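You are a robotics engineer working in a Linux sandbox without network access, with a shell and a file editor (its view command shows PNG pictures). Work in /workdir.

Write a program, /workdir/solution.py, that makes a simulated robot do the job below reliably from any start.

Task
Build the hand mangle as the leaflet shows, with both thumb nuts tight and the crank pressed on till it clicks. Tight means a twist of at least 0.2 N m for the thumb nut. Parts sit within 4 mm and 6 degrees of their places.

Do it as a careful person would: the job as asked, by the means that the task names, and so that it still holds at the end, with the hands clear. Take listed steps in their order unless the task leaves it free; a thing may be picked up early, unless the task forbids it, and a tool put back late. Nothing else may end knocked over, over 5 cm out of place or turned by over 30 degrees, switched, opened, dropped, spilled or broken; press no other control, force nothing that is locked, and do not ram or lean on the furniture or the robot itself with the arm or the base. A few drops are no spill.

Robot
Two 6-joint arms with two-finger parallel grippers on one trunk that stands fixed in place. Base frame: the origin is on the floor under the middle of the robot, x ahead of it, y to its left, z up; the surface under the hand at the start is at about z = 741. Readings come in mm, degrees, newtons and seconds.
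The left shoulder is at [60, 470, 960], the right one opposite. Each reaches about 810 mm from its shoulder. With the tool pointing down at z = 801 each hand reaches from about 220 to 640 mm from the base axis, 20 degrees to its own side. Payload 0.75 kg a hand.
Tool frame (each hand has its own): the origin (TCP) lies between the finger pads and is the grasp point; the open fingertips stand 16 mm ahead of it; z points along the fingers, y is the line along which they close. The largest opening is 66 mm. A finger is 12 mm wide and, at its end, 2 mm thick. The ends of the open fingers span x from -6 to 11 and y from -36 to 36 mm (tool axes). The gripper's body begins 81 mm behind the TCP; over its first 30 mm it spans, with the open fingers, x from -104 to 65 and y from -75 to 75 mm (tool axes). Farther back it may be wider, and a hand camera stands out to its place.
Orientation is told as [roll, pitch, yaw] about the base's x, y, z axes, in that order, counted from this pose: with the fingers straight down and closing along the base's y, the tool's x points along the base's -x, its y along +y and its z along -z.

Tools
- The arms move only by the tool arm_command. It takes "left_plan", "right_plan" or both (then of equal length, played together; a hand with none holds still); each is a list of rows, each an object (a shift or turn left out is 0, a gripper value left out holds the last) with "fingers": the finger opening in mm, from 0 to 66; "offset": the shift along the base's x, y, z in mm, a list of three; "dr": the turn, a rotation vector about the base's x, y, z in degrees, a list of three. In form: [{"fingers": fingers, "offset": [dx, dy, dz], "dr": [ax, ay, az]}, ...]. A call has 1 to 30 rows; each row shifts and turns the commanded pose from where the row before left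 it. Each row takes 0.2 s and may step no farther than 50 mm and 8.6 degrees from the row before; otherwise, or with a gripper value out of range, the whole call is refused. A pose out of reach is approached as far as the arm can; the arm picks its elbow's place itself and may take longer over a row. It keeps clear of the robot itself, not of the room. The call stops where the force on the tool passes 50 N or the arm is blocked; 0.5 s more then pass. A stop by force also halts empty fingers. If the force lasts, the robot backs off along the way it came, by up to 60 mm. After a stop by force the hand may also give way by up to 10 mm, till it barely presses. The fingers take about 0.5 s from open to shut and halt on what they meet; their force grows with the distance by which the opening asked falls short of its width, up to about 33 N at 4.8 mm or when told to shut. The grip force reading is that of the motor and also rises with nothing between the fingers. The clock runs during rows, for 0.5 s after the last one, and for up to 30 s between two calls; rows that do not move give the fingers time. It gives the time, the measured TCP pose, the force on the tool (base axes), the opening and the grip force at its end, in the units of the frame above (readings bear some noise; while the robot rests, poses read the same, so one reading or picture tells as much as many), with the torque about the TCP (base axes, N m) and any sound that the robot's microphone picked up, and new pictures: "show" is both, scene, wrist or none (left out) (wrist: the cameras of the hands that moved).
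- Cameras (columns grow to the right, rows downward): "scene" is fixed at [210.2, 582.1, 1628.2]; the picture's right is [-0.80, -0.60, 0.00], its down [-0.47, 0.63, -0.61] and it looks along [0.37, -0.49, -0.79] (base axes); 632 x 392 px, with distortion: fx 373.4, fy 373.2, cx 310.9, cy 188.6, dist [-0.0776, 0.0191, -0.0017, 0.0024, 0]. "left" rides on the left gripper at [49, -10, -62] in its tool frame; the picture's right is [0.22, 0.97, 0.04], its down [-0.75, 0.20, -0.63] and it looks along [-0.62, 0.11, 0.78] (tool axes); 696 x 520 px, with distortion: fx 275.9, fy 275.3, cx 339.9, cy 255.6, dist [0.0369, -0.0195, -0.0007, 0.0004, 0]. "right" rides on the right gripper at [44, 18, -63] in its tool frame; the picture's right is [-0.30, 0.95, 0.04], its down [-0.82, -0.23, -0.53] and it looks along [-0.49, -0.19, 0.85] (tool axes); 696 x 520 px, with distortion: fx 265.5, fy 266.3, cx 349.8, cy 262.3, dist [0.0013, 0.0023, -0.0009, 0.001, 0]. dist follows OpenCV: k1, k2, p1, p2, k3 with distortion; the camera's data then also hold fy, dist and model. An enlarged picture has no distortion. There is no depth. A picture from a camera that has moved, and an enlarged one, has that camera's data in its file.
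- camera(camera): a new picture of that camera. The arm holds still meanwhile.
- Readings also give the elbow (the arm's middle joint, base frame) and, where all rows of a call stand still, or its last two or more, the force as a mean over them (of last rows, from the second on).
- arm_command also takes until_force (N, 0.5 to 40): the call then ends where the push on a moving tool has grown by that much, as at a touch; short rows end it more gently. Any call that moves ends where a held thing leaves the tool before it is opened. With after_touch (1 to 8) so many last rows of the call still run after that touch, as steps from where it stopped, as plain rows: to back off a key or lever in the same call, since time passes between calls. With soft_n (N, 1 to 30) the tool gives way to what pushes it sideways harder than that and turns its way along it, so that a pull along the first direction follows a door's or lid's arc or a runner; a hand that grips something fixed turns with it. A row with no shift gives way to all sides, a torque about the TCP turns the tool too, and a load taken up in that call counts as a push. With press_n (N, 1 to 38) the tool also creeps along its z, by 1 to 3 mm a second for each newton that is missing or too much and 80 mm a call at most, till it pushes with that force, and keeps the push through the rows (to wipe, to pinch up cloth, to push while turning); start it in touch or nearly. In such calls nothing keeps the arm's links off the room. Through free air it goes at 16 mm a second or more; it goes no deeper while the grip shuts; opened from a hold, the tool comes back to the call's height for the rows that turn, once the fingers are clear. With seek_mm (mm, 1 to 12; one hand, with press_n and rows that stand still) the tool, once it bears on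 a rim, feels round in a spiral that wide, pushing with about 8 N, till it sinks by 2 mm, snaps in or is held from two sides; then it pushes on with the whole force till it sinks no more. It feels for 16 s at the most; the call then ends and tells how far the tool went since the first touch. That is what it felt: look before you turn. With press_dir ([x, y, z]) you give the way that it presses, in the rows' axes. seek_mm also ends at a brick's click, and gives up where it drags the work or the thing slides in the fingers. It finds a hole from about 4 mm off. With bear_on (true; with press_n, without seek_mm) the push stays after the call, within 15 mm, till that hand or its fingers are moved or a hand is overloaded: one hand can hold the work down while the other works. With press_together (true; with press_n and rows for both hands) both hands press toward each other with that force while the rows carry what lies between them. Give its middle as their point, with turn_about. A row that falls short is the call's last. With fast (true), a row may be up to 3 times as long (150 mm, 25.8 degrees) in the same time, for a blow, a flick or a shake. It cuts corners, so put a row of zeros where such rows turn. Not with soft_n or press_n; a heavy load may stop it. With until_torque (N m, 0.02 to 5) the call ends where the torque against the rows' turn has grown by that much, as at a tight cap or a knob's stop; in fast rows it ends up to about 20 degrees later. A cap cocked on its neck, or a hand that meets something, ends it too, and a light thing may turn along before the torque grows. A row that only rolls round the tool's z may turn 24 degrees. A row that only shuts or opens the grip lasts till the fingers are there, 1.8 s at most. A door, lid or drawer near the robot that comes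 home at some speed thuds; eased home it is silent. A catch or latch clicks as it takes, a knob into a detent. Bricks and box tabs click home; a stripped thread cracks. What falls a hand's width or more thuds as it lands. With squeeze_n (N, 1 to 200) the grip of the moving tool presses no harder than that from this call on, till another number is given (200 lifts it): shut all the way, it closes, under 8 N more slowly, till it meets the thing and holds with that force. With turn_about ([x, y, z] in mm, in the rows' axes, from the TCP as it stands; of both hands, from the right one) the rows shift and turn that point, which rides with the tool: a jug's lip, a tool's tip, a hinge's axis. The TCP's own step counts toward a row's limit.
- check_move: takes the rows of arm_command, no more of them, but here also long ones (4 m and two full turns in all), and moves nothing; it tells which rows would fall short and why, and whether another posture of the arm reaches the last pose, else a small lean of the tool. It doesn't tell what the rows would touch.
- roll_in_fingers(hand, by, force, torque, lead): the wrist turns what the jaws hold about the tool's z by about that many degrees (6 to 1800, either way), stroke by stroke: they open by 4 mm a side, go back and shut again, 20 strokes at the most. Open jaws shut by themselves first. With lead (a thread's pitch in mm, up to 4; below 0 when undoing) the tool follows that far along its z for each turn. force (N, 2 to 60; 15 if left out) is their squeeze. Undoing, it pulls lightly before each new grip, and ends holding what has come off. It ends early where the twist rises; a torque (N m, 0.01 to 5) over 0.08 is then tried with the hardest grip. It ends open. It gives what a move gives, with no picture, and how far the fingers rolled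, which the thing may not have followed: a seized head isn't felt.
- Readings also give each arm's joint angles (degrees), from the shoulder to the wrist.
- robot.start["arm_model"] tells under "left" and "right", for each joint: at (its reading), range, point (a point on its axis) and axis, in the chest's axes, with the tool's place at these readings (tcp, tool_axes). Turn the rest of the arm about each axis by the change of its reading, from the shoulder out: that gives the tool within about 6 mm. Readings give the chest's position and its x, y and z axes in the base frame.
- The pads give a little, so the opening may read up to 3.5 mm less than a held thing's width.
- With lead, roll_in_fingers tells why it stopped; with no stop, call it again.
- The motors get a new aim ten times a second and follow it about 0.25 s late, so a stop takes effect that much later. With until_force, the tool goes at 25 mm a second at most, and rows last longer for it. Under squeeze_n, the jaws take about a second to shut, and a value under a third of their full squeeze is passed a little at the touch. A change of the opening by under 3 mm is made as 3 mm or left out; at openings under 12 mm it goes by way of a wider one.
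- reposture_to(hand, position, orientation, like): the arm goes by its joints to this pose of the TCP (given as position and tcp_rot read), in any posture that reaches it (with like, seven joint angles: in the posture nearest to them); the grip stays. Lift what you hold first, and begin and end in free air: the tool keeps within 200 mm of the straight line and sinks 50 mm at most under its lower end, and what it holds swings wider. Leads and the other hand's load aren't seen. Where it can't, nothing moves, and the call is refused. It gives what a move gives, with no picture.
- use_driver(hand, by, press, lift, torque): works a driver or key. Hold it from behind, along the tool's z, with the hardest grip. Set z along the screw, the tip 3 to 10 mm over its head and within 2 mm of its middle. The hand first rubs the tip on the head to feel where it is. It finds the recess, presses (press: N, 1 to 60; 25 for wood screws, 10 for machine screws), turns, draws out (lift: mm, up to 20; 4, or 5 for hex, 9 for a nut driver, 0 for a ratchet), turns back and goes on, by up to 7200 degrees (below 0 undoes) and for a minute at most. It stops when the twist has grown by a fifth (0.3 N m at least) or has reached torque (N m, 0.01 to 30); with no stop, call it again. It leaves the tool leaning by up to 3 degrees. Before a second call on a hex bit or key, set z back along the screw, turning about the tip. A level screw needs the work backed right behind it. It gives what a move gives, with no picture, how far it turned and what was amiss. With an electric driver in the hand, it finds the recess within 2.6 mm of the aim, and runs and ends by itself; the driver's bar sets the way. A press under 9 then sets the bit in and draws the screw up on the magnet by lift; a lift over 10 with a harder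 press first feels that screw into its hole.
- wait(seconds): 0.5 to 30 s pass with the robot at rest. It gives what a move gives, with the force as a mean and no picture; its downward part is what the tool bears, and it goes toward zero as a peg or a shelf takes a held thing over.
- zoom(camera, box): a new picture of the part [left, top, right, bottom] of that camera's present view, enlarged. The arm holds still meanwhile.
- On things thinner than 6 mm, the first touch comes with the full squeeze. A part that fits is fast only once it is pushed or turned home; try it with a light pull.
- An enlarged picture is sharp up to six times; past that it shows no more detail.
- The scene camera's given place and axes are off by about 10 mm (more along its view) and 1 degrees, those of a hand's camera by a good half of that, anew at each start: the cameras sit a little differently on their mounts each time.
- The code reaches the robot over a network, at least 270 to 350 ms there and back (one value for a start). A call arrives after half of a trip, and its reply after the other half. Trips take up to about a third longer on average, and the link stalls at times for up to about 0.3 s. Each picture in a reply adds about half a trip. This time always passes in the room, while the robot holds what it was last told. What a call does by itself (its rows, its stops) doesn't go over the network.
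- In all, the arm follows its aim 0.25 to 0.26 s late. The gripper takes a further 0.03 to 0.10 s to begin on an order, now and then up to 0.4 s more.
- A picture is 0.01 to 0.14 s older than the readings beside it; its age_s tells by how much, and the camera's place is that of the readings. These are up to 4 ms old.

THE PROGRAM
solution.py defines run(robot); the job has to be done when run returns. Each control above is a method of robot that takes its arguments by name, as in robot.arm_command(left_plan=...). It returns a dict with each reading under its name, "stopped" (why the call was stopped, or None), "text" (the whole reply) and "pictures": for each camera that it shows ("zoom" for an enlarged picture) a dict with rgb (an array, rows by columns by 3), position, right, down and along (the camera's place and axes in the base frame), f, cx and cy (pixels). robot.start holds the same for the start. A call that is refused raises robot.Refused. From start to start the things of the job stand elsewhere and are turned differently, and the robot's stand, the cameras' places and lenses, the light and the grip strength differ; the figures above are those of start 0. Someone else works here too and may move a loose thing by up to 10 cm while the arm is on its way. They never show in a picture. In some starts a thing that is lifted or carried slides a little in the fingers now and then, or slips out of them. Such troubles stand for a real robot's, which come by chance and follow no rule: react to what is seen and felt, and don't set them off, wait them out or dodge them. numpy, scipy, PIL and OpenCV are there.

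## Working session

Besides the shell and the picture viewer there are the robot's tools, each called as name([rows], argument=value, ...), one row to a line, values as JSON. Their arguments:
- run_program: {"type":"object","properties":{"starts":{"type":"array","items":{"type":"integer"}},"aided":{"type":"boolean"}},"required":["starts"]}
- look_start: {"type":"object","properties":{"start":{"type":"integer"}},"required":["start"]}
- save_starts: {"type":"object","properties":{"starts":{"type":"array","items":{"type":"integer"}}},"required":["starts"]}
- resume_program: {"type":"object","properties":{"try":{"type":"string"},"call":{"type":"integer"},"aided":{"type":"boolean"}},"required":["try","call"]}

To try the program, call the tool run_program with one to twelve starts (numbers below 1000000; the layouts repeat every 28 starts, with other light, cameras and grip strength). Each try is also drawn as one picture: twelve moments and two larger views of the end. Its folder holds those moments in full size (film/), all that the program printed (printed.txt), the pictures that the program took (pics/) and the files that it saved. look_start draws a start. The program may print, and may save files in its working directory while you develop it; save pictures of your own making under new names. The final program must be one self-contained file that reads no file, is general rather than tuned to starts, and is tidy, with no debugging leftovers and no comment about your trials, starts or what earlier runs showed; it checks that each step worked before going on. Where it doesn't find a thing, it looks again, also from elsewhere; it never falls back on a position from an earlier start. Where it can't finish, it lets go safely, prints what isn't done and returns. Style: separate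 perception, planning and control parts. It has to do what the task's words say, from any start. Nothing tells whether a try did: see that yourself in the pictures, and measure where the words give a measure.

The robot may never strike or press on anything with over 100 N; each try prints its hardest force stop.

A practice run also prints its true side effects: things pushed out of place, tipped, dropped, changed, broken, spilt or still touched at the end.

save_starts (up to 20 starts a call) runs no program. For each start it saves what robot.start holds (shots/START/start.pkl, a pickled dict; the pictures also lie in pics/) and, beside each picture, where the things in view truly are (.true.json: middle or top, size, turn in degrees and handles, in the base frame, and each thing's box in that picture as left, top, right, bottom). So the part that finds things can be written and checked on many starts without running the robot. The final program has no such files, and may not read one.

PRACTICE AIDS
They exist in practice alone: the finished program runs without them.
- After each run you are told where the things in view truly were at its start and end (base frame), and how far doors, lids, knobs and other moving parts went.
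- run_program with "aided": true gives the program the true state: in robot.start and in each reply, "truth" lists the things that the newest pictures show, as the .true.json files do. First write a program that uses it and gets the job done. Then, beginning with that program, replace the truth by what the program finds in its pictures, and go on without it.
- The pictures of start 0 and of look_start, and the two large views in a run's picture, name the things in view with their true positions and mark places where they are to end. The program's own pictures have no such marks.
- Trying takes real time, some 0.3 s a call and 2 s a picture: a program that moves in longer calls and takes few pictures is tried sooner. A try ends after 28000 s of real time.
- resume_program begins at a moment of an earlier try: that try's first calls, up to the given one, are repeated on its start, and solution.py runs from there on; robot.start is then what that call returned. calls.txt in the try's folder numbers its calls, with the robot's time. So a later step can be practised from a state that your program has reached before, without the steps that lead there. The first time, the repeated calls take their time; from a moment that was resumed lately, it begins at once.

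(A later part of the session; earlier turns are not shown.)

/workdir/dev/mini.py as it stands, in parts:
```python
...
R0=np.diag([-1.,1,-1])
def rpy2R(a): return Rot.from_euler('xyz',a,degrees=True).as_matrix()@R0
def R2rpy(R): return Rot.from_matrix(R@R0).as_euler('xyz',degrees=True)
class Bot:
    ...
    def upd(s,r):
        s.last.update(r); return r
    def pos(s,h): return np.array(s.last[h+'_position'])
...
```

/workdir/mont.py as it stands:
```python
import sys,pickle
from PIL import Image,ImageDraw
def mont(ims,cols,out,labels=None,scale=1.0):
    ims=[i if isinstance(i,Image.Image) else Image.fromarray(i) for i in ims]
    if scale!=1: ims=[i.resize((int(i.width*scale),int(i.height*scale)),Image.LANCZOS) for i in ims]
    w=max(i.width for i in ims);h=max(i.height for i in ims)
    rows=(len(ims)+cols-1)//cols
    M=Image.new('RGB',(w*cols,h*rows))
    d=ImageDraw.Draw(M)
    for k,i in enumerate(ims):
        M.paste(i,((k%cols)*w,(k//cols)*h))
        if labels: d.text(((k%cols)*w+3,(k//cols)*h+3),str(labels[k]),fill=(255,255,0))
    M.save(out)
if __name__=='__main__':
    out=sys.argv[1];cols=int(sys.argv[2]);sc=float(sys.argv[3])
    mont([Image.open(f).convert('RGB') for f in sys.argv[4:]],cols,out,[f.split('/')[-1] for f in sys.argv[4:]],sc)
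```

View /workdir/leaf.png

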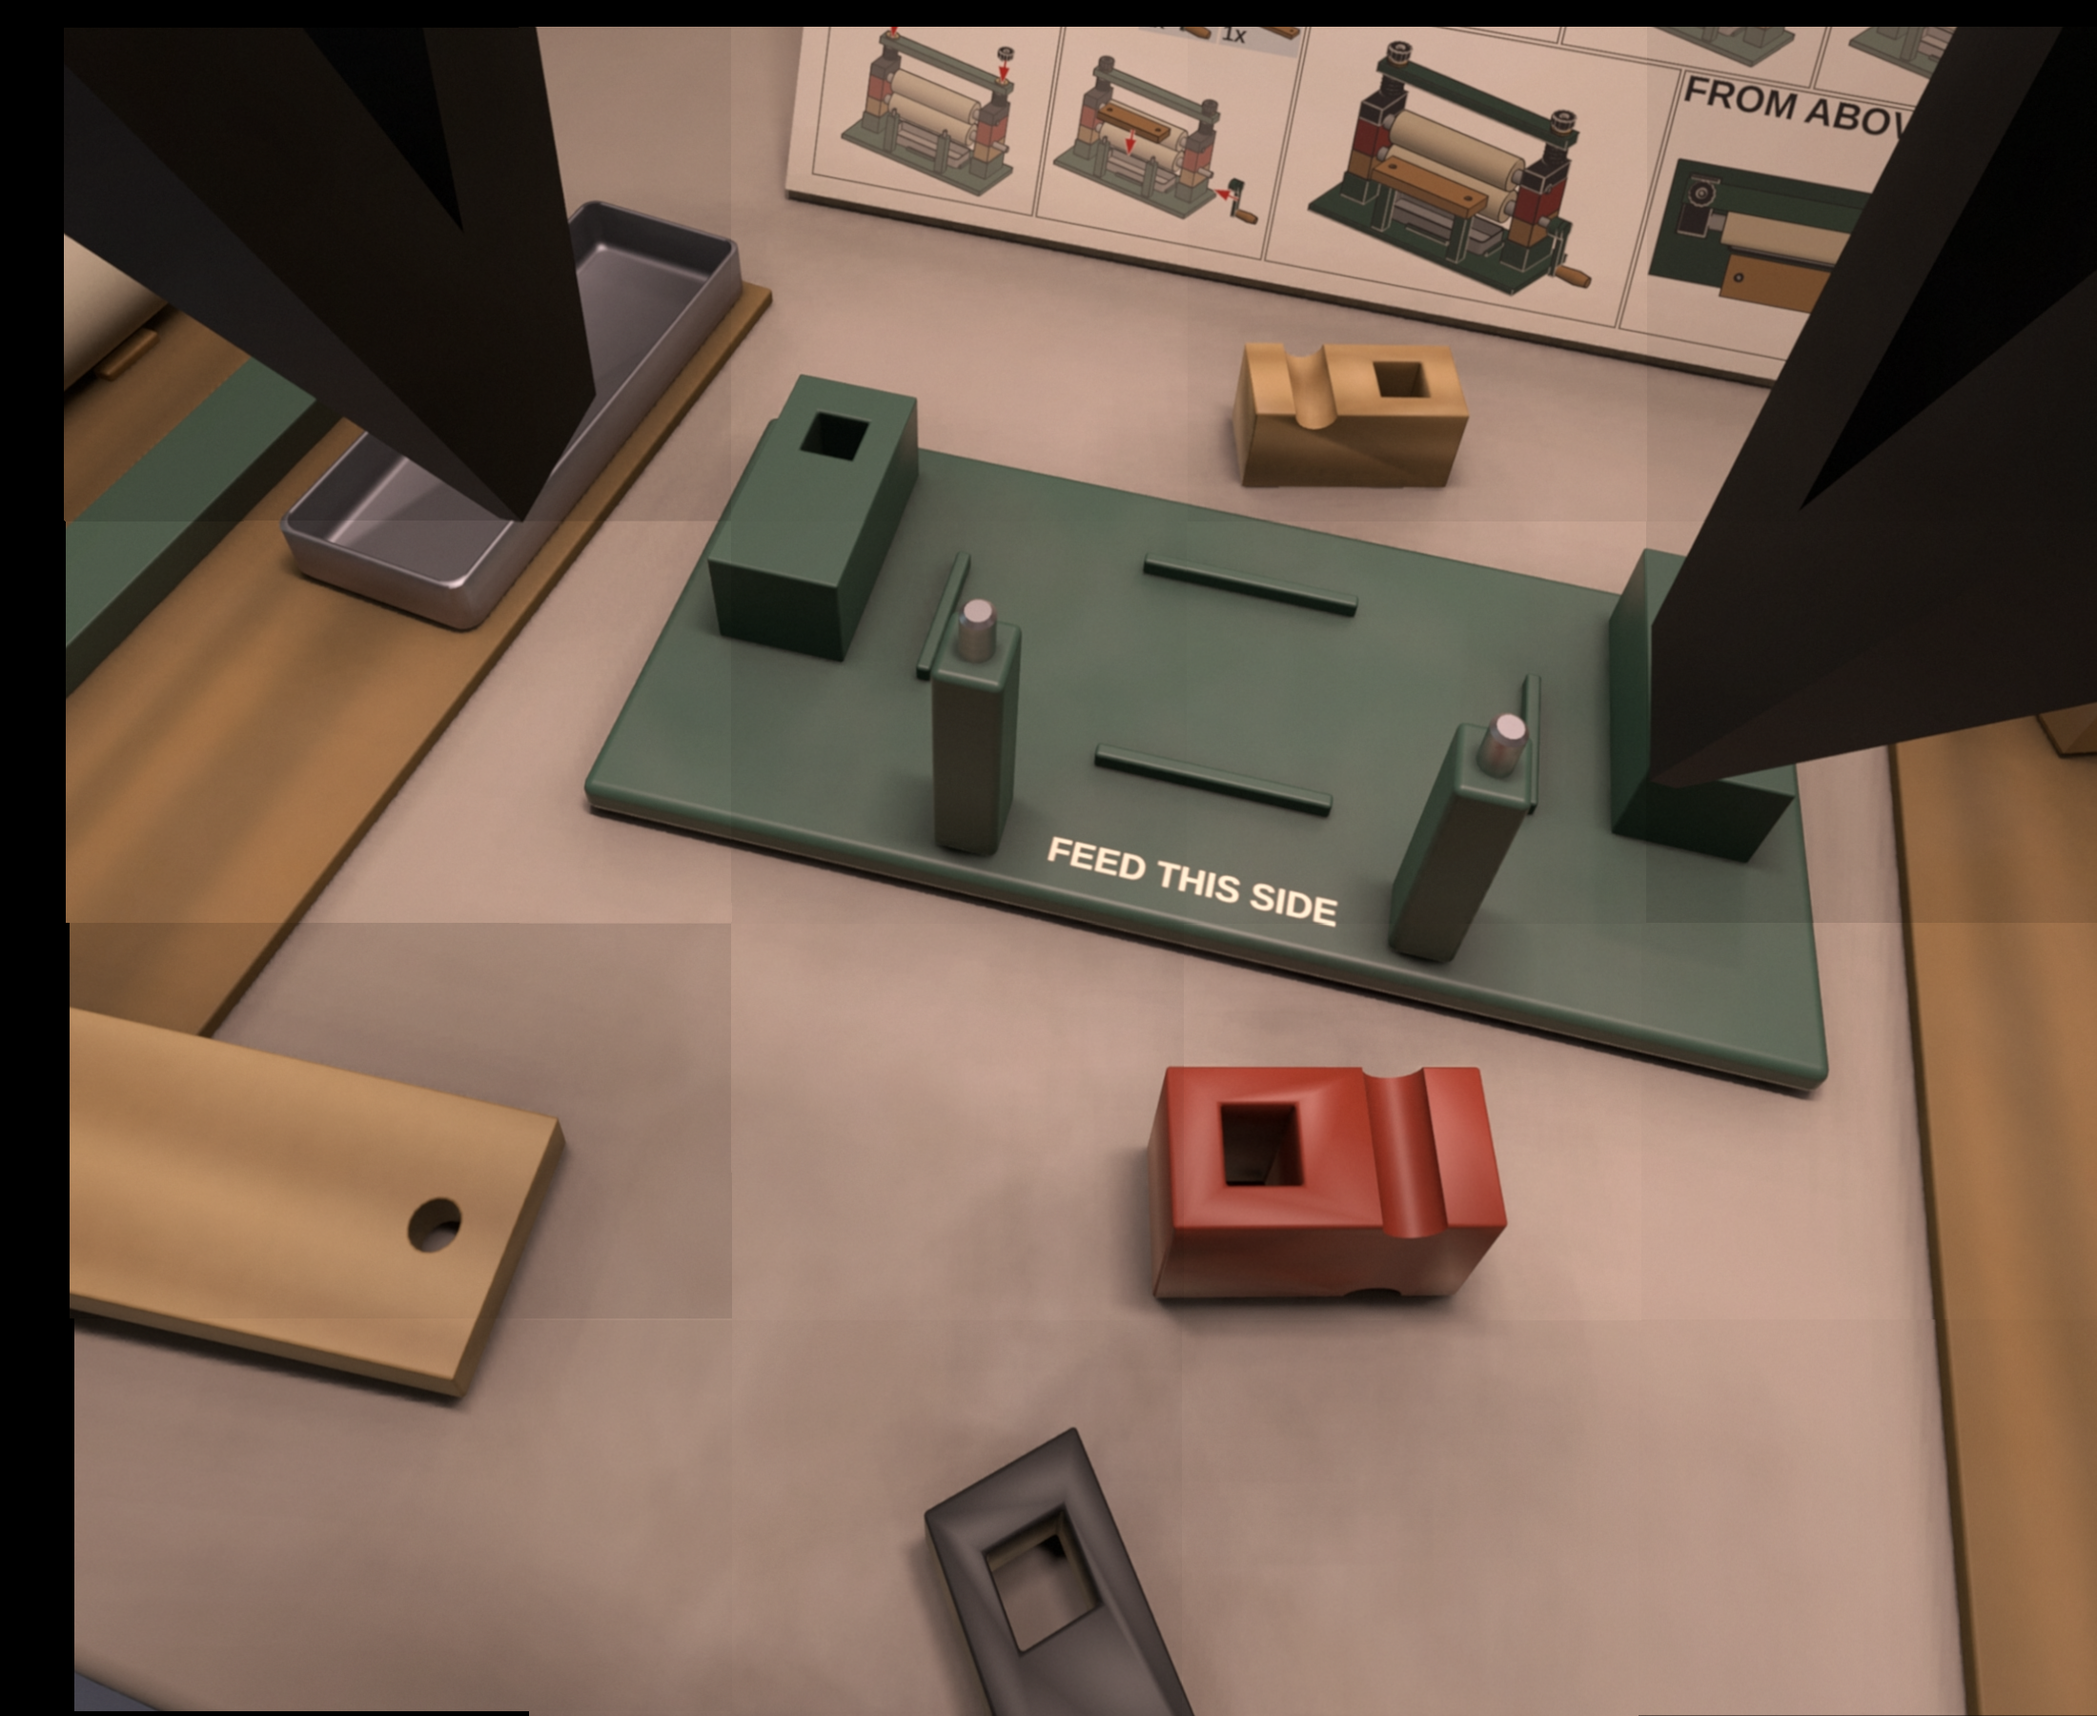

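```bash
cd /workdir; python3 -c "
import pickle,numpy as np
from scipy.spatial.transform import Rotation as Rot
np.set_printoptions(precision=2,suppress=True,linewidth=150)
for i in range(0,6):
  s=pickle.load(open(f'shots/{i}/start.pkl','rb'))
  for h in ['left','right']:
    m=s['arm_model'][h]
    P=np.array(m['point']);A=np.array(m['axis']);q=np.radians(m['at']);t=np.array(m['tcp']);R=np.array(m['tool_axes']).T
    # go to zero config
    for j in [6,5,4,3,1,0]:
        M=Rot.from_rotvec(-A[j]*q[j]).as_matrix()
        t=M@(t-P[j])+P[j];R=M@R
        for k in range(j+1,7):
            P[k]=M@(P[k]-P[j])+P[j];A[k]=M@A[k]
    if i==0: print(A,P,R)
    print(i,h,P[3],P[5],t,s['chest position'],m['range'][1:6], P[1])
"

```

```text
[[ 0.  0. -1.]
 [-0.  1.  0.]
 [ 0.  0.  0.]
 [-0.  1. -0.]
 [ 0.  0. -1.]
 [-0.  1.  0.]
 [ 0.  0. -1.]] [[ 60.   470.   -48.1 ]
 [ 60.   470.     0.  ]
 [ 60.   470.     0.  ]
 [119.5  469.99 300.04]
 [119.56 469.99 500.07]
 [119.57 469.97 600.03]
 [119.59 470.   704.75]] [[ 1.  0. -0.]
 [-0.  1. -0.]
 [ 0.  0.  1.]]
0 left [119.5  469.99 300.04] [119.57 469.97 600.03] [119.56 469.98 799.76] [-0.0, -0.2, 960.0] [[-104.0, 70.0], [0.0, 0.0], [2.0, 178.0], [-175.0, 175.0], [-105.0, 126.0]] [ 60. 470.   0.]
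[[ 0.  0.  1.]
 [-0.  1.  0.]
 [ 0.  0.  0.]
 [-0.  1.  0.]
 [ 0. -0.  1.]
 [-0.  1.  0.]
 [ 0. -0.  1.]] [[  60.   -470.    -48.  ]
 [  60.   -470.      0.  ]
 [  60.   -470.      0.  ]
 [ 119.5  -470.01  299.96]
 [ 119.44 -470.    500.03]
 [ 119.47 -470.04  600.03]
 [ 119.49 -470.03  704.75]] [[ 1. -0. -0.]
 [ 0.  1. -0.]
 [ 0.  0.  1.]]
0 right [ 119.5  -470.01  299.96] [ 119.47 -470.04  600.03] [ 119.46 -470.01  799.76] [-0.0, -0.2, 960.0] [[-104.0, 70.0], [0.0, 0.0], [2.0, 178.0], [-175.0, 175.0], [-105.0, 126.0]] [  60. -470.    0.]
1 left [119.52 469.97 300.04] [119.59 469.98 600.01] [119.43 470.02 799.75] [-0.2, -0.0, 959.8] [[-104.0, 70.0], [0.0, 0.0], [2.0, 178.0], [-175.0, 175.0], [-105.0, 126.0]] [ 60. 470.   0.]
1 right [ 119.53 -470.04  299.99] [ 119.54 -469.96  600.03] [ 119.48 -469.96  799.76] [-0.2, -0.0, 959.8] [[-104.0, 70.0], [0.0, 0.0], [2.0, 178.0], [-175.0, 175.0], [-105.0, 126.0]] [  60. -470.    0.]
2 left [119.53 469.97 300.05] [119.6  470.   600.05] [119.53 469.91 799.78] [-0.1, -0.1, 959.8] [[-104.0, 70.0], [0.0, 0.0], [2.0, 178.0], [-175.0, 175.0], [-105.0, 126.0]] [ 60. 470.   0.]
2 right [ 119.59 -469.97  299.97] [ 119.61 -469.93  599.95] [ 119.56 -469.95  799.67] [-0.1, -0.1, 959.8] [[-104.0, 70.0], [0.0, 0.0], [2.0, 178.0], [-175.0, 175.0], [-105.0, 126.0]] [  60. -470.    0.]
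3 left [119.53 469.97 300.05] [119.5  470.01 599.99] [119.37 469.91 799.71] [0.0, 0.1, 959.9] [[-104.0, 70.0], [0.0, 0.0], [2.0, 178.0], [-175.0, 175.0], [-105.0, 126.0]] [ 60. 470.   0.]
3 right [ 119.56 -470.03  300.03] [ 119.61 -470.03  600.02] [ 119.53 -470.03  799.74] [0.0, 0.1, 959.9] [[-104.0, 70.0], [0.0, 0.0], [2.0, 178.0], [-175.0, 175.0], [-105.0, 126.0]] [  60. -470.    0.]
4 left [119.56 469.99 299.97] [119.5  470.02 600.02] [119.47 470.   799.75] [-0.0, 0.1, 959.9] [[-104.0, 70.0], [0.0, 0.0], [2.0, 178.0], [-175.0, 175.0], [-105.0, 126.0]] [ 60. 470.  -0.]
4 right [ 119.55 -470.03  300.  ] [ 119.59 -470.    600.05] [ 119.55 -470.03  799.76] [-0.0, 0.1, 959.9] [[-104.0, 70.0], [0.0, 0.0], [2.0, 178.0], [-175.0, 175.0], [-105.0, 126.0]] [  60. -470.    0.]
5 left [119.54 470.04 300.01] [119.49 469.96 599.98] [119.35 469.93 799.71] [-0.0, -0.2, 960.1] [[-104.0, 70.0], [0.0, 0.0], [2.0, 178.0], [-175.0, 175.0], [-105.0, 126.0]] [ 60. 470.  -0.]
5 right [ 119.53 -470.    299.96] [ 119.49 -469.98  600.04] [ 119.4  -469.93  799.77] [-0.0, -0.2, 960.1] [[-104.0, 70.0], [0.0, 0.0], [2.0, 178.0], [-175.0, 175.0], [-105.0, 126.0]] [  60. -470.    0.]
```

```bash
cd /workdir; cat >> dev/mini.py <<'EOF'
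def rx(a): c,s=np.cos(a),np.sin(a); return np.array([[1,0,0],[0,c,-s],[0,s,c]])
def ry(a): c,s=np.cos(a),np.sin(a); return np.array([[c,0,s],[0,1,0],[-s,0,c]])
def rz(a): c,s=np.cos(a),np.sin(a); return np.array([[c,-s,0],[s,c,0],[0,0,1]])
SH={'left':np.array([60.,470,960]),'right':np.array([60.,-470,960])}
SG={'left':np.array([-1,1,1,-1,1,-1]),'right':np.ones(6)}
LIM=np.radians([[-175,175],[-104,70],[2,178],[-175,175],[-105,126],[-175,175]])
def fk(h,q):
    q=np.asarray(q)*SG[h]
    R=rz(q[0])@ry(q[1]); p=SH[h]+R@[59.5,0,300]
    R=R@ry(q[2]); p=p+R@[0,0,300]
    R=R@rz(q[3])@ry(q[4])@rz(q[5]); return p+R@[0,0,199.75],R
def ik(h,p,R,flip=False):
    w=np.asarray(p)-R[:,2]*199.75-SH[h]
    q0=np.arctan2(w[1],w[0]); r=np.hypot(w[0],w[1]); d=np.hypot(r,w[2]); L=np.hypot(59.5,300); a=np.arctan2(59.5,300)
    c=(d*d-L*L-9e4)/(600*L)
    if abs(c)>1: return None
    e=np.arccos(c); q1=np.arctan2(r,w[2])-np.arctan2(300*np.sin(e),L+300*np.cos(e))-a; q2=e+a
    M=(rz(q0)@ry(q1+q2)).T@R
    q4=np.arccos(np.clip(M[2,2],-1,1)); q3=np.arctan2(M[1,2],M[0,2]); q5=np.arctan2(M[2,1],-M[2,0])
    if flip: q4=-q4;q3+=np.pi;q5+=np.pi
    q=np.array([q0,q1,q2,q3,q4,q5]); q=(q+np.pi)%(2*np.pi)-np.pi
    return q*SG[h]
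def tool(az,tilt,roll=0):
    """fingers lean from straight down by tilt toward azimuth az"""
    return rz(np.radians(az))@ry(-np.radians(tilt))@R0@rz(np.radians(roll))
def qof(r,h): return np.radians(np.delete(r[h+'_joint angles'],2))
def pix(c,P):
    d=np.asarray(P,float)-c['position']
    x=d@c['right']/(d@c['along']);y=d@c['down']/(d@c['along'])
    if 'dist' in c:
        k1,k2,p1,p2,k3=c['dist'];r2=x*x+y*y;g=1+k1*r2+k2*r2*r2
        x,y=x*g+2*p1*x*y+p2*(r2+2*x*x),y*g+p1*(r2+2*y*y)+2*p2*x*y
    return np.array([c['f']*x+c['cx'],c.get('fy',c['f'])*y+c['cy']]).T
EOF
cat > dev/t1.py <<'EOF'
from mini import *
np.set_printoptions(precision=1,suppress=True)
s=pickle.load(open('../shots/0/start.pkl','rb'))
for h in ['left','right']:
    q=qof(s,h);p,R=fk(h,q);print(p,s[h+'_position'],R2rpy(R),np.degrees(q),np.degrees(ik(h,p,R)))
for t in np.linspace(0,1,9):
    q=ik('left',np.array([287.2,19.8,1061])*(1-t)+t*np.array([520,-70,1000]),rpy2R([0,-45*t,0]));print(t,None if q is None else np.degrees(q))
for z in [760,800,850,900,950,1000,1050]:
    print(z,[max([r for r in range(200,820,5) if (q:=ik('right',SH['right']*[1,1,0]+[r,0,z],tool(0,t))) is not None and q[2]>np.radians(25) and q[1]<np.radians(68)]) for t in (0,15,30,45,60,75,90)])
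EOF
cd dev; python3 t1.py
```

```text
[ 287.    19.8 1061.3] [287.2, 19.8, 1061.0] [ 0.8  0.5 -0.4] [ 63.2  35.2  37.3   0.1 108.5  62.8] [ 63.2  35.2  37.3   0.1 108.5  62.8]
[ 381.5 -234.3 1018.9] [381.5, -234.0, 1018.7] [-0.4  0.8  0.2] [36.2  8.5 87.1  0.1 85.3 36. ] [36.2  8.5 87.1  0.1 85.3 36. ]
0.0 [ 63.2  33.8  39.8  -0.  106.4  63.2]
0.125 [ 62.8  38.8  32.7  -5.2 105.9  61.3]
0.25 [ 62.5  45.3  22.6 -10.4 106.6  59. ]
0.375 None
0.5 None
0.625 None
0.75 None
0.875 None
1.0 None
760 [590, 645, 685, 715, 725, 710, 650]
800 [595, 650, 695, 730, 745, 740, 705]
850 [590, 645, 695, 740, 765, 770, 745]
900 [585, 635, 690, 735, 770, 785, 775]
950 [570, 620, 675, 725, 765, 790, 790]
1000 [550, 605, 660, 710, 755, 785, 795]
1050 [525, 580, 640, 695, 740, 775, 790]
```

```bash
cd /workdir; cat >> dev/mini.py <<'EOF'
class Bot2(Bot):
    def __init__(s,robot):
        Bot.__init__(s,robot); s.cmd={h:(s.pos(h),s.R(h)) for h in SH}; s.log=[]; s.pics=[]
    def rows(s,h,poses,fingers=None):
        out=[];p0,Ra=s.cmd[h]
        for p,R in poses:
            row={'offset':list(map(float,p-p0)),'dr':list(map(float,Rot.from_matrix(R@Ra.T).as_rotvec(degrees=True)))}
            if fingers is not None: row['fingers']=fingers
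            out.append(row);p0,Ra=p,R
        s.cmd[h]=(p0,Ra);return out
    def send(s,h,poses,fingers=None,**kw):
        rows=s.rows(h,poses,fingers)
        for i in range(0,len(rows),30):
            r=s.upd(s.r.arm_command(**{h+'_plan':rows[i:i+30]},**kw))
        s.log.append((h,s.cmd[h],{k:v for k,v in r.items() if k!='pictures'}))
        extra=[l for l in r['text'].split('\n') if not l.startswith(('left_','right_','time_s','chest')) and 'allow a turn' not in l]
        if extra or r['stopped']: print('  >>',r['stopped'],extra)
        return r
    def jmove(s,h,p,R,fingers=None,**kw):
        qa=ik(h,*s.cmd[h]);qb=ik(h,p,R)
        assert qb is not None,(h,p)
        for n in range(1,200):
            poses=[fk(h,qa+(qb-qa)*k/n) for k in range(n+1)]
            if all(np.linalg.norm(a[0]-b[0])<45 and Rot.from_matrix(a[1]@b[1].T).magnitude()<np.radians(8.3) for a,b in zip(poses,poses[1:])): break
        return s.send(h,poses[1:],fingers,**kw)
    def line(s,h,p,R=None,step=30,fingers=None,**kw):
        p0,Ra=s.cmd[h];R=Ra if R is None else R;p=np.asarray(p,float)
        rv=Rot.from_matrix(R@Ra.T).as_rotvec()
        n=int(max(1,np.ceil(np.linalg.norm(p-p0)/step),np.ceil(np.degrees(np.linalg.norm(rv))/8)))
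        return s.send(h,[(p0+(p-p0)*k/n,Rot.from_rotvec(rv*k/n).as_matrix()@Ra) for k in range(1,n+1)],fingers,**kw)
    def err(s,h):
        return np.round(s.pos(h)-s.cmd[h][0],1),np.round(np.degrees(ik(h,s.pos(h),s.R(h))-ik(h,*s.cmd[h])),2)
    def shot(s,h,tag=''):
        r=s.upd(s.r.camera(camera=h)); c=r['pictures'][h]; s.pics.append((tag,h,c,{k:v for k,v in s.last.items() if k!='pictures'})); return c
    def zoom(s,h,c,P,half,tag=''):
        u=pix(c,P);w=max(58,half*c['f']/((np.asarray(P)-c['position'])@c['along']))
        H,W=c['rgb'].shape[:2];w=min(w,W/2-1);hh=w*H/W
        u=np.clip(u,[w,hh],[W-w,H-hh])
        r=s.upd(s.r.zoom(camera=h,box=[int(u[0]-w),int(u[1]-hh),int(u[0]+w),int(u[1]+hh)])); z=r['pictures']['zoom']
        s.pics.append((tag,h,z,{k:v for k,v in s.last.items() if k!='pictures'})); return z
    def save(s):
        pickle.dump(dict(log=s.log,pics=s.pics),open('data.pkl','wb'))
def radial(h,p,tilt,roll=0):
    d=np.asarray(p)-SH[h]; return tool(np.degrees(np.arctan2(d[1],d[0])),tilt,roll)
EOF
cat dev/mini.py > solution.py; cat >> solution.py <<'EOF'
def run(robot):
    np.set_printoptions(suppress=True,linewidth=160)
    b=Bot2(robot);h='right'
    for k in range(2):
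        b.send(h,[b.cmd[h]]*2);print('still',*b.err(h))
    p=np.array([400.,-330,900]);R=radial(h,p,25)
    b.jmove(h,p,R);print('go',*b.err(h),b.last['right_ft_force'])
    robot_wait=b.upd(robot.wait(seconds=2));print('wait',*b.err(h),b.last['right_ft_force'])
    for ax in range(3):
      for d in [1]*6+[-1]*10+[4]:
        b.line(h,b.cmd[h][0]+np.eye(3)[ax]*d*1.5);print(ax,np.round(b.cmd[h][0]-p,1),np.round(b.pos(h)-p,1),b.err(h)[1],b.last['right_ft_force'],b.last['time_s'])
    c=b.shot(h)
    for P in [(515,-298,770),(499,-362,759),(474,-404,761),(379,-339,757),(580,-270,770),(580,-270,920),(570,-430,760),(430,-370,755)]:
        b.zoom(h,c,P,50)
    b.save()
EOF
```

```text
(no output)
```

run_program(starts=[0], aided=true)

```text
start 0: the program ran to its end; ended at 69 s after 64 calls; force stops 0; side effects: none; picture: runs/006_start0/film.png
truly, at the start (base frame, mm): mangle base middle [527.0, -15.0, 790.0], turned -92.0 degrees; drip pan middle [584.0, 199.0, 757.0], turned 171.0 degrees; feed shelf middle [369.0, 180.0, 754.0], turned -90.0 degrees; top bar middle [519.0, 277.0, 754.0], turned 171.0 degrees; long axle roller middle [535.0, 425.0, 769.0], turned 81.0 degrees; short axle roller middle [521.0, 352.0, 769.0], turned 81.0 degrees; square post middle [570.0, -244.0, 845.0], turned -164.0 degrees; beech bearing middle [633.0, -38.0, 758.0], turned -167.0 degrees; red bearing middle [515.0, -298.0, 770.0], turned -92.0 degrees; black bearing middle [499.0, -362.0, 759.0], turned -118.0 degrees; pressure spring middle [474.0, -404.0, 761.0], turned 17.0 degrees; thick washer middle [379.0, -339.0, 757.0], turned 88.0 degrees; square post middle [589.0, -294.0, 845.0], turned 2.0 degrees; beech bearing middle [580.0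, -515.0, 758.0], turned -135.0 degrees; red bearing middle [408.0, -46.0, 764.0], turned 11.0 degrees; black bearing middle [323.0, -13.0, 753.0], turned -53.0 degrees
truly, at the end (base frame, mm): mangle base middle [527.0, -15.0, 790.0], turned -92.0 degrees; drip pan middle [584.0, 199.0, 757.0], turned 171.0 degrees; feed shelf middle [369.0, 180.0, 754.0], turned -90.0 degrees; top bar middle [519.0, 277.0, 754.0], turned 171.0 degrees; long axle roller middle [535.0, 425.0, 769.0], turned 81.0 degrees; short axle roller middle [521.0, 352.0, 769.0], turned 81.0 degrees; square post middle [570.0, -244.0, 845.0], turned -164.0 degrees; beech bearing middle [633.0, -38.0, 758.0], turned -167.0 degrees; red bearing middle [515.0, -298.0, 770.0], turned -92.0 degrees; black bearing middle [499.0, -362.0, 759.0], turned -118.0 degrees; pressure spring middle [474.0, -404.0, 761.0], turned 17.0 degrees; thick washer middle [379.0, -339.0, 757.0], turned 88.0 degrees; square post middle [589.0, -294.0, 845.0], turned 2.0 degrees; beech bearing middle [580.0, -515.0, 758.0], turned -135.0 degrees; red bearing middle [408.0, -46.0, 764.0], turned 11.0 degrees; black bearing middle [323.0, -13.0, 753.0], turned -53.0 degrees
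[-0.19 -0.7   0.47  1.65  0.21 -1.82] [-0.4, 0.0, 0.0] 35.0
1 [-0.   4.5 -0. ] [-2.8  5.1  1.4] [-0.15 -0.58  0.36  1.62  0.22 -1.77] [-1.5, -0.6, -0.2] 36.1
1 [-0.  3. -0.] [-2.   3.4  1.4] [-0.26 -0.47  0.22  1.71  0.25 -1.94] [0.9, 0.6, 0.0] 37.2
1 [-0.   1.5 -0. ] [-1.5  2.   1.4] [-0.28 -0.38  0.12  1.73  0.27 -1.98] [3.7, 2.1, 0.5] 38.3
1 [-0.  0. -0.] [-0.9  0.7  1.4] [-0.26 -0.27 -0.01  1.62  0.3  -1.77] [3.2, 2.4, 0.9] 39.4
1 [-0.  -1.5 -0. ] [-0.8 -0.7  0.9] [-0.28 -0.15 -0.07  1.72  0.34 -1.97] [3.6, 2.2, 1.3] 40.5
1 [-0. -3. -0.] [-0.2 -2.6  1. ] [-0.4  -0.13 -0.09  1.83  0.25 -2.18] [3.8, 1.7, 1.7] 41.6
1 [-0.  -4.5 -0. ] [-0.8 -3.5  0.2] [-0.24 -0.01 -0.1   1.67  0.35 -1.89] [4.9, 3.0, -0.9] 42.7
1 [-0. -6. -0.] [-0.3 -4.9  0.2] [-0.26  0.08 -0.21  1.68  0.37 -1.92] [4.6, 2.2, -2.0] 43.9
1 [-0.  0. -0.] [-2.  -1.6 -0.2] [-0.62 -0.32  0.36  1.98  0.18 -2.24] [3.4, 1.0, -0.1] 45.0
2 [-0.   0.   1.5] [-2.5 -1.8 -0.6] [-0.62 -0.09  0.48  1.96  0.04 -2.22] [3.1, 0.7, -3.0] 46.1
2 [-0.  0.  3.] [-3.7 -2.1 -0.7] [-0.55  0.01  0.64  1.79  0.07 -1.91] [1.6, 0.7, -3.7] 47.2
2 [-0.   0.   4.5] [-4.2 -2.4 -0.5] [-0.57  0.18  0.64  1.78  0.2  -1.91] [-0.1, 0.3, -4.7] 48.2
2 [-0.  0.  6.] [-4.3 -2.4  0.5] [-0.59  0.22  0.7   1.87  0.09 -2.1 ] [0.3, 0.7, -5.3] 49.3
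2 [-0.   0.   7.5] [-4.2 -2.4  1.9] [-0.6   0.25  0.7   1.85  0.08 -2.09] [1.3, -0.3, -5.3] 50.5
2 [-0.  0.  9.] [-4.1 -1.5  3.3] [-0.41  0.33  0.63  1.6   0.06 -1.6 ] [0.4, 0.3, -4.8] 51.6
2 [-0.   0.   7.5] [-4.1 -1.5  3.3] [-0.4   0.14  0.49  1.55  0.38 -1.72] [0.6, -0.4, -3.2] 52.7
2 [-0.  0.  6.] [-3.2 -1.1  3.9] [-0.39 -0.1   0.41  1.57  0.31 -1.74] [3.4, 0.9, -1.0] 53.8
2 [-0.   0.   4.5] [-2.2 -0.8  4.4] [-0.41 -0.28  0.25  1.61  0.35 -1.79] [2.5, 1.7, -0.2] 54.9
2 [-0.  0.  3.] [-1.2 -0.4  4.8] [-0.41 -0.44  0.09  1.63  0.36 -1.82] [3.3, 1.9, 1.7] 56.0
2 [-0.   0.   1.5] [-0.8 -0.2  4.8] [-0.41 -0.66  0.1   1.65  0.28 -1.84] [2.2, 0.3, 2.5] 57.1
2 [-0.  0. -0.] [-0.2  0.   5.1] [-0.42 -0.86 -0.03  1.67  0.4  -1.87] [0.6, 0.0, 2.7] 58.3
2 [-0.   0.  -1.5] [0.  0.2 3.8] [-0.42 -0.88 -0.02  1.79  0.31 -2.08] [0.3, 0.9, 3.8] 59.3
2 [-0.  0. -3.] [0.2 0.1 1.7] [-0.46 -0.78  0.01  1.85  0.19 -2.17] [0.4, -0.3, 2.7] 60.5
2 [-0.   0.  -4.5] [0.2 0.5 0.7] [-0.38 -0.82 -0.06  1.8   0.3  -2.05] [-0.2, 0.6, 3.5] 61.6
2 [-0.  0. -6.] [ 0.3  0.2 -0.5] [-0.45 -0.83 -0.16  1.86  0.51 -2.17] [0.8, 0.4, 3.1] 62.7
2 [-0.  0. -0.] [-2.  -0.7 -1.9] [-0.51 -0.    0.36  2.07 -0.03 -2.4 ] [0.0, 0.8, -2.4] 63.8
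```

```bash
cd /workdir; head -30 runs/006_start0/printed.txt; cat > dev/show.py <<'EOF'
import sys,pickle
sys.path.insert(0,'/workdir')
from mont import mont
D=pickle.load(open(sys.argv[1],'rb'))['pics']
idx=eval(sys.argv[2]) if len(sys.argv)>2 else range(len(D))
mont([D[i][2]['rgb'] for i in idx],int(sys.argv[3]) if len(sys.argv)>3 else 3,'/workdir/m.png',['%d %s'%(i,D[i][0]) for i in idx],float(sys.argv[4]) if len(sys.argv)>4 else 1)
EOF
python3 dev/show.py runs/006_start0/data.pkl
```

```text
still [0. 0. 0.] [0. 0. 0. 0. 0. 0.]
still [0. 0. 0.] [0. 0. 0. 0. 0. 0.]
go [-1.7 -1.1 -4.5] [-0.6   0.5   0.25  2.14 -0.02 -2.56] [6.4, 3.2, -1.8]
wait [-1.9 -1.2 -4.7] [-0.54  0.42  0.46  1.9  -0.36 -2.28] [5.9, 3.0, -2.0]
0 [ 1.5  0.  -0. ] [-2.  -1.2 -4.8] [-0.44  0.22  0.69  1.89 -0.28 -2.28] [2.0, 1.6, -4.0] 8.6
0 [ 3.  0. -0.] [-1.4 -1.2 -4.2] [-0.38 -0.04  0.89  1.83 -0.32 -2.17] [-1.3, -0.7, -2.7] 9.7
0 [ 4.5  0.  -0. ] [-0.7 -1.3 -3.4] [-0.33 -0.28  0.98  1.78 -0.17 -2.08] [-1.9, -0.4, -4.3] 10.7
0 [ 6.  0. -0.] [ 1.4 -0.5 -1.4] [-0.23 -0.5   0.87  1.69 -0.14 -1.91] [-3.6, -1.6, -2.2] 11.8
0 [ 7.5  0.  -0. ] [ 2.4 -0.4 -0.2] [-0.18 -0.76  0.93  1.64 -0.04 -1.81] [-3.8, -0.6, -1.4] 12.9
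0 [ 9.  0. -0.] [ 3.1 -0.1 -0.3] [-0.06 -0.85  1.07  1.53 -0.09 -1.61] [-5.1, -1.2, -0.2] 13.9
0 [ 7.5  0.  -0. ] [ 3.4  0.  -0.2] [-0.18 -0.58  0.71  1.63 -0.01 -1.8 ] [-4.2, -1.6, -0.1] 15.1
0 [ 6.  0. -0.] [ 3.3  0.  -0.3] [-0.28 -0.34  0.45  1.73  0.02 -1.98] [-2.7, -0.4, -1.3] 16.2
0 [ 4.5  0.  -0. ] [ 3.3  0.  -0.2] [-0.39 -0.12  0.16  1.83  0.09 -2.17] [3.4, 1.9, -1.6] 17.3
0 [ 3.  0. -0.] [ 1.8 -0.7 -1.7] [-0.56  0.13  0.11  2.09  0.19 -2.46] [6.3, 1.9, -2.6] 18.5
0 [ 1.5  0.  -0. ] [ 0.5 -1.3 -1.2] [-0.63  0.02  0.16  1.99  0.14 -2.26] [6.9, 1.4, -1.6] 19.6
0 [-0.  0. -0.] [-0.2 -1.6 -1.3] [-0.75  0.18 -0.04  2.08  0.28 -2.45] [5.8, 2.3, -1.7] 20.7
0 [-1.5  0.  -0. ] [-1.2 -1.9 -1.8] [-0.85  0.34 -0.14  2.17  0.33 -2.62] [7.3, 2.4, -0.9] 21.8
0 [-3.  0. -0.] [-3.2 -1.5 -1.8] [-0.74  0.28 -0.08  2.08  0.31 -2.44] [6.5, 1.9, -0.8] 22.8
0 [-4.5  0.  -0. ] [-4.4 -1.9 -0.8] [-0.81  0.14 -0.11  2.06  0.38 -2.4 ] [6.3, 1.9, -1.3] 23.9
0 [-6.  0. -0.] [-6.2 -1.3 -1. ] [-0.71  0.16 -0.08  2.07  0.33 -2.4 ] [6.0, 2.2, -2.2] 25.1
0 [-0.  0. -0.] [-4.9 -1.   0.2] [-0.27 -0.79  0.82  1.63  0.19 -1.8 ] [-3.9, -0.5, -1.0] 26.1
1 [-0.   1.5 -0. ] [-4.4 -0.9  0.6] [-0.58 -0.89  0.88  1.95  0.13 -2.18] [-3.8, -2.4, -1.1] 27.3
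1 [-0.  3. -0.] [-3.5  0.1  1.2] [-0.74 -0.9   0.77  2.09  0.13 -2.45] [-4.4, -2.9, -0.3] 28.4
1 [-0.   4.5 -0. ] [-3.4  1.8  1.8] [-0.67 -0.95  0.69  1.9   0.26 -2.3 ] [-3.7, -2.2, -0.7] 29.5
1 [-0.  6. -0.] [-4.6  4.1  1.2] [-0.38 -1.01  0.91  1.56  0.09 -1.65] [-4.7, -2.0, -0.2] 30.6
1 [-0.   7.5 -0. ] [-4.2  5.6  2. ] [-0.41 -1.08  0.84  1.58  0.12 -1.69] [-5.0, -2.6, -0.5] 31.7
1 [-0.  9. -0.] [-3.8  7.2  1.5] [-0.42 -0.92  0.73  1.59  0.16 -1.71] [-4.8, -2.1, 0.1] 32.8
1 [-0.   7.5 -0. ] [-3.8  7.3  1.5] [-0.22 -0.8   0.6   1.68  0.19 -1.88] [-2.0, -0.2, -1.0] 33.8
1 [-0.  6. -0.] [-3.3  6.2  1.5] [-0.19 -0.7   0.47  1.65  0.21 -1.82] [-0.4, 0.0, 0.0] 35.0
1 [-0.   4.5 -0. ] [-2.8  5.1  1.4] [-0.15 -0.58  0.36  1.62  0.22 -1.77] [-1.5, -0.6, -0.2] 36.1
```

View /workdir/m.png

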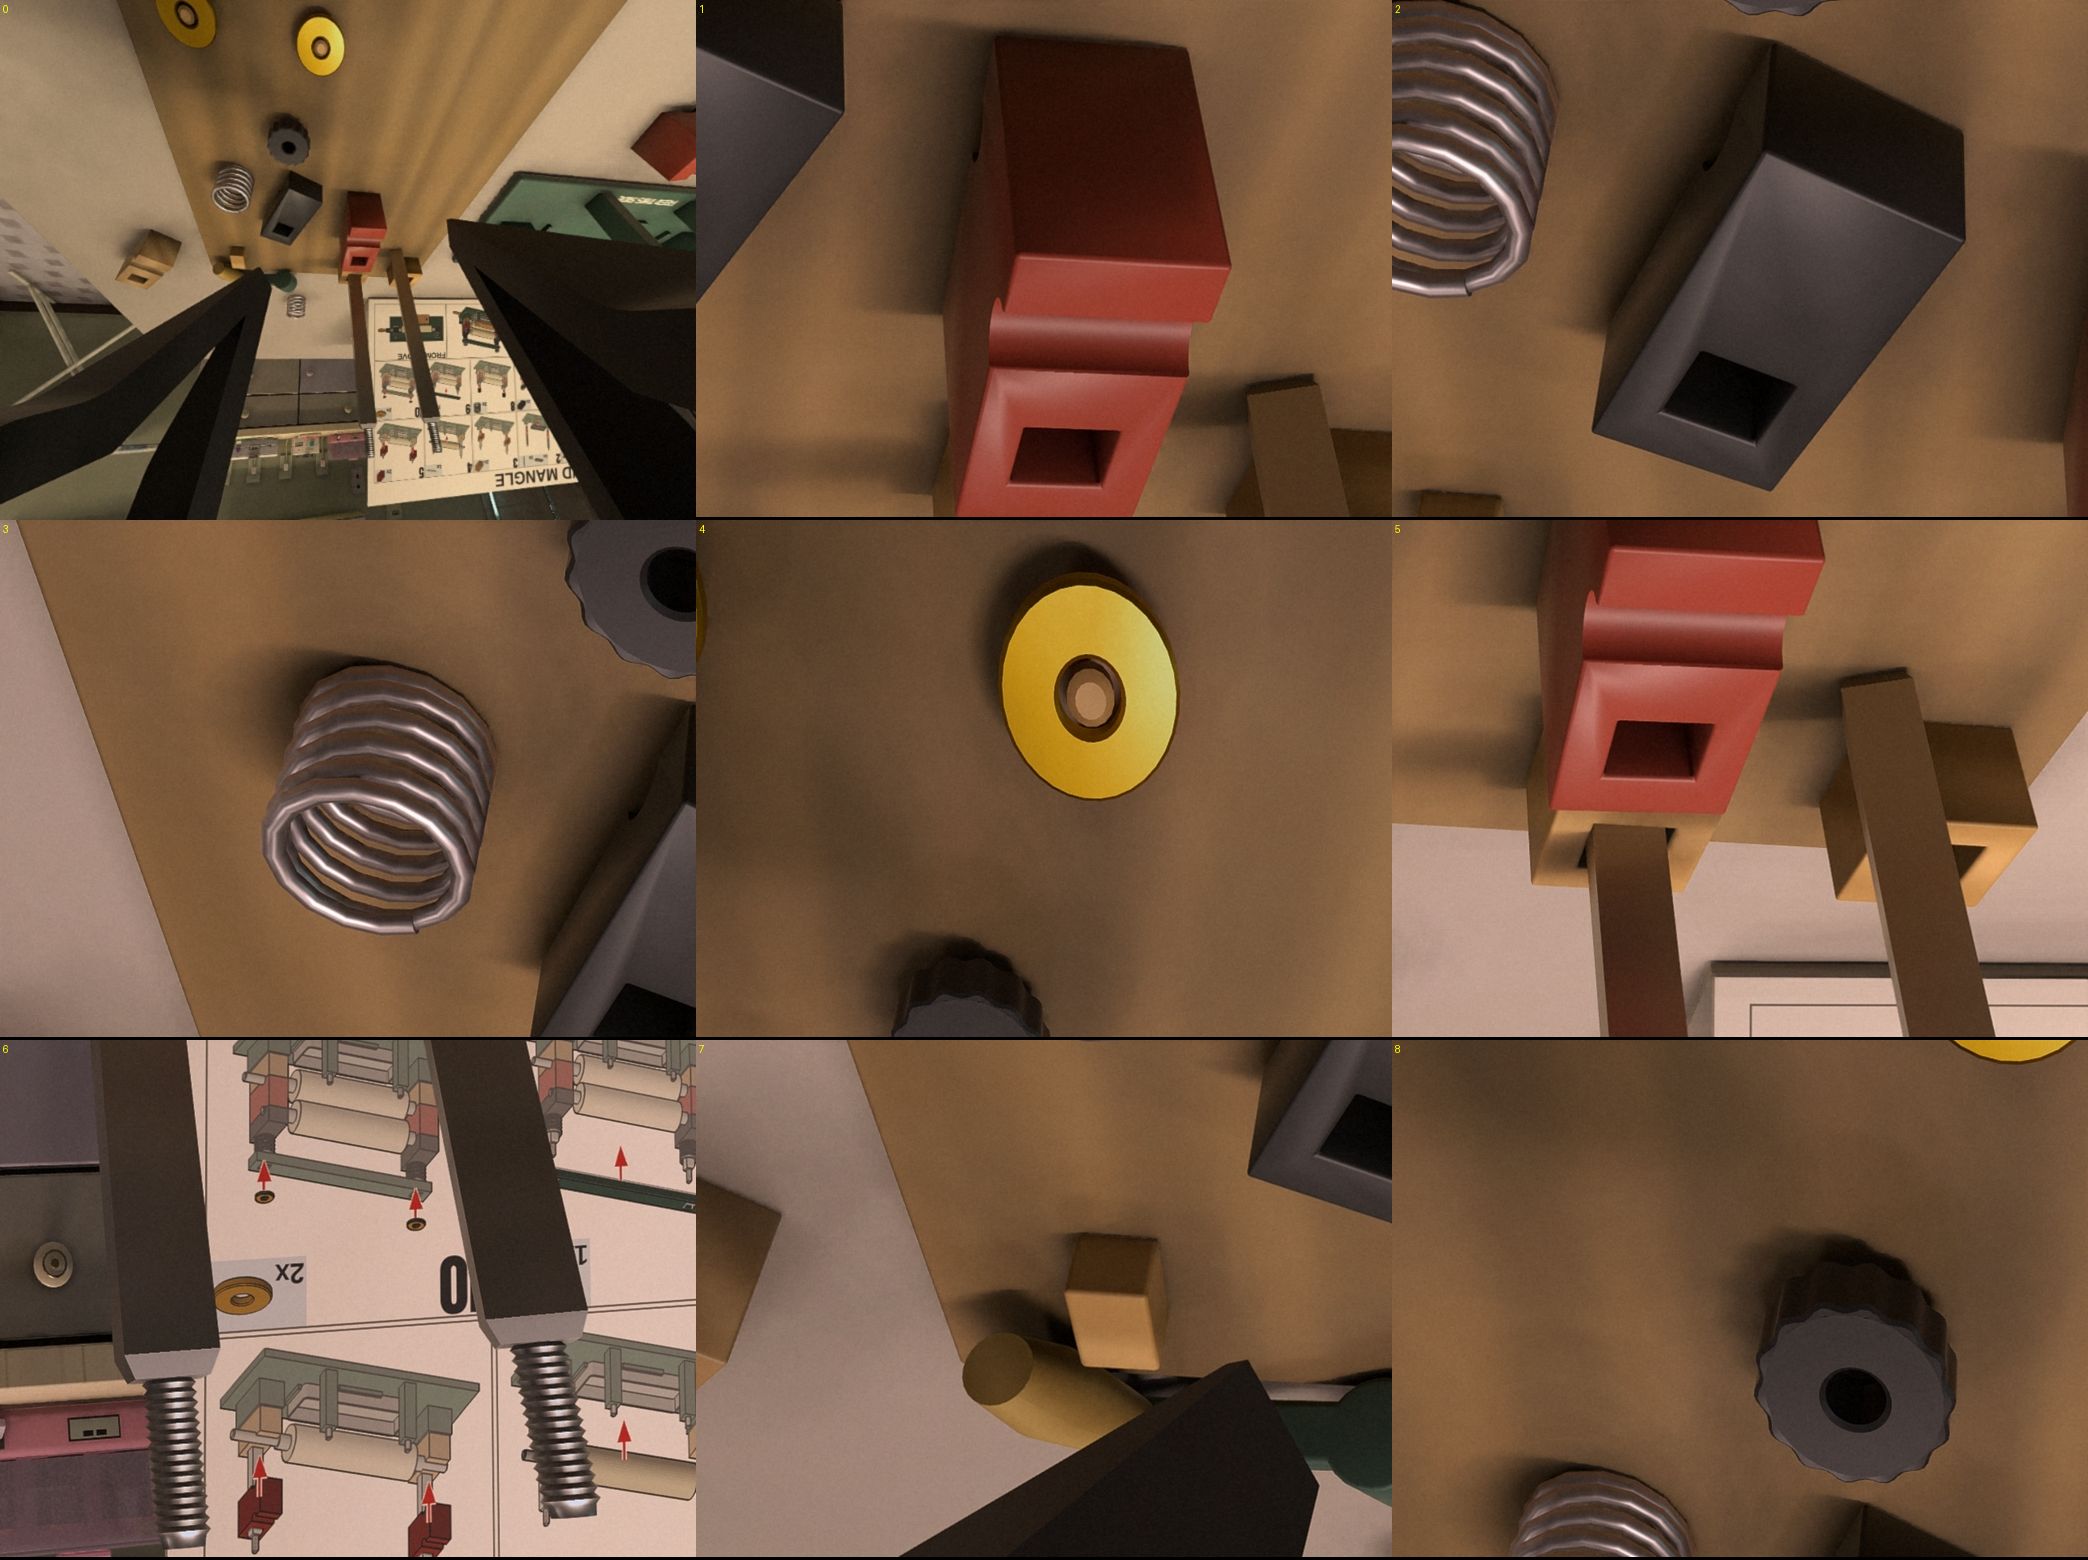

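```bash
cd /workdir; cat dev/mini.py > solution.py; cat >> solution.py <<'EOF'
def run(robot):
    np.set_printoptions(suppress=True,linewidth=160)
    b=Bot2(robot)
    for h in SH: b.cmd[h]=(b.pos(h),R0)
    B=np.array([527,-15,770.])
    b.jmove('left',[330,330,1050],radial('left',[330,330,1050],0))
    rng=np.random.default_rng(1)
    for h,sg in (('right',-1),('left',1)):
        n=0
        while n<16:
            p=np.array([rng.uniform(380,560),sg*rng.uniform(-40,110),rng.uniform(900,1020)])
            R=tool(-sg*rng.uniform(-20,70),rng.uniform(0,50),rng.uniform(-30,30))
            q=ik(h,p,R)
            if q is None or q[2]<np.radians(28) or q[1]>1.15 or abs(q[4])<0.3 or abs(q[3])>1.6 or q[4]>2: continue
            c=robot.start['pictures'][h];R1=rpy2R(robot.start[h+'_tcp_rot'])
            A=np.array([c['right'],c['down'],c['along']])@R1@R.T; cp=p+R@R1.T@(c['position']-robot.start[h+'_position'])
            v=A@(B-cp);v=v[:2]/v[2]
            if abs(v[0])>.5 or v[1]>0.15 or v[1]<-.65: continue
            n+=1
            b.jmove(h,p,R);c=b.shot(h,'base');print(h,n,*b.err(h),b.last[h+'_ft_force'])
            b.zoom(h,c,B,190,'basez')
        p=[330,sg*330,1050];b.jmove(h,p,radial(h,p,0))
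    # grippers seen by each other
    b.jmove('left',[330,130,1080],tool(-90,70))
    for roll in (0,90):
        b.jmove('right',[400,-150,950],tool(roll,0))
        c=b.shot('left','grip');b.zoom('left',c,[400,-150,1050],220,'grip')
    b.save()
EOF
```

```text
(no output)
```

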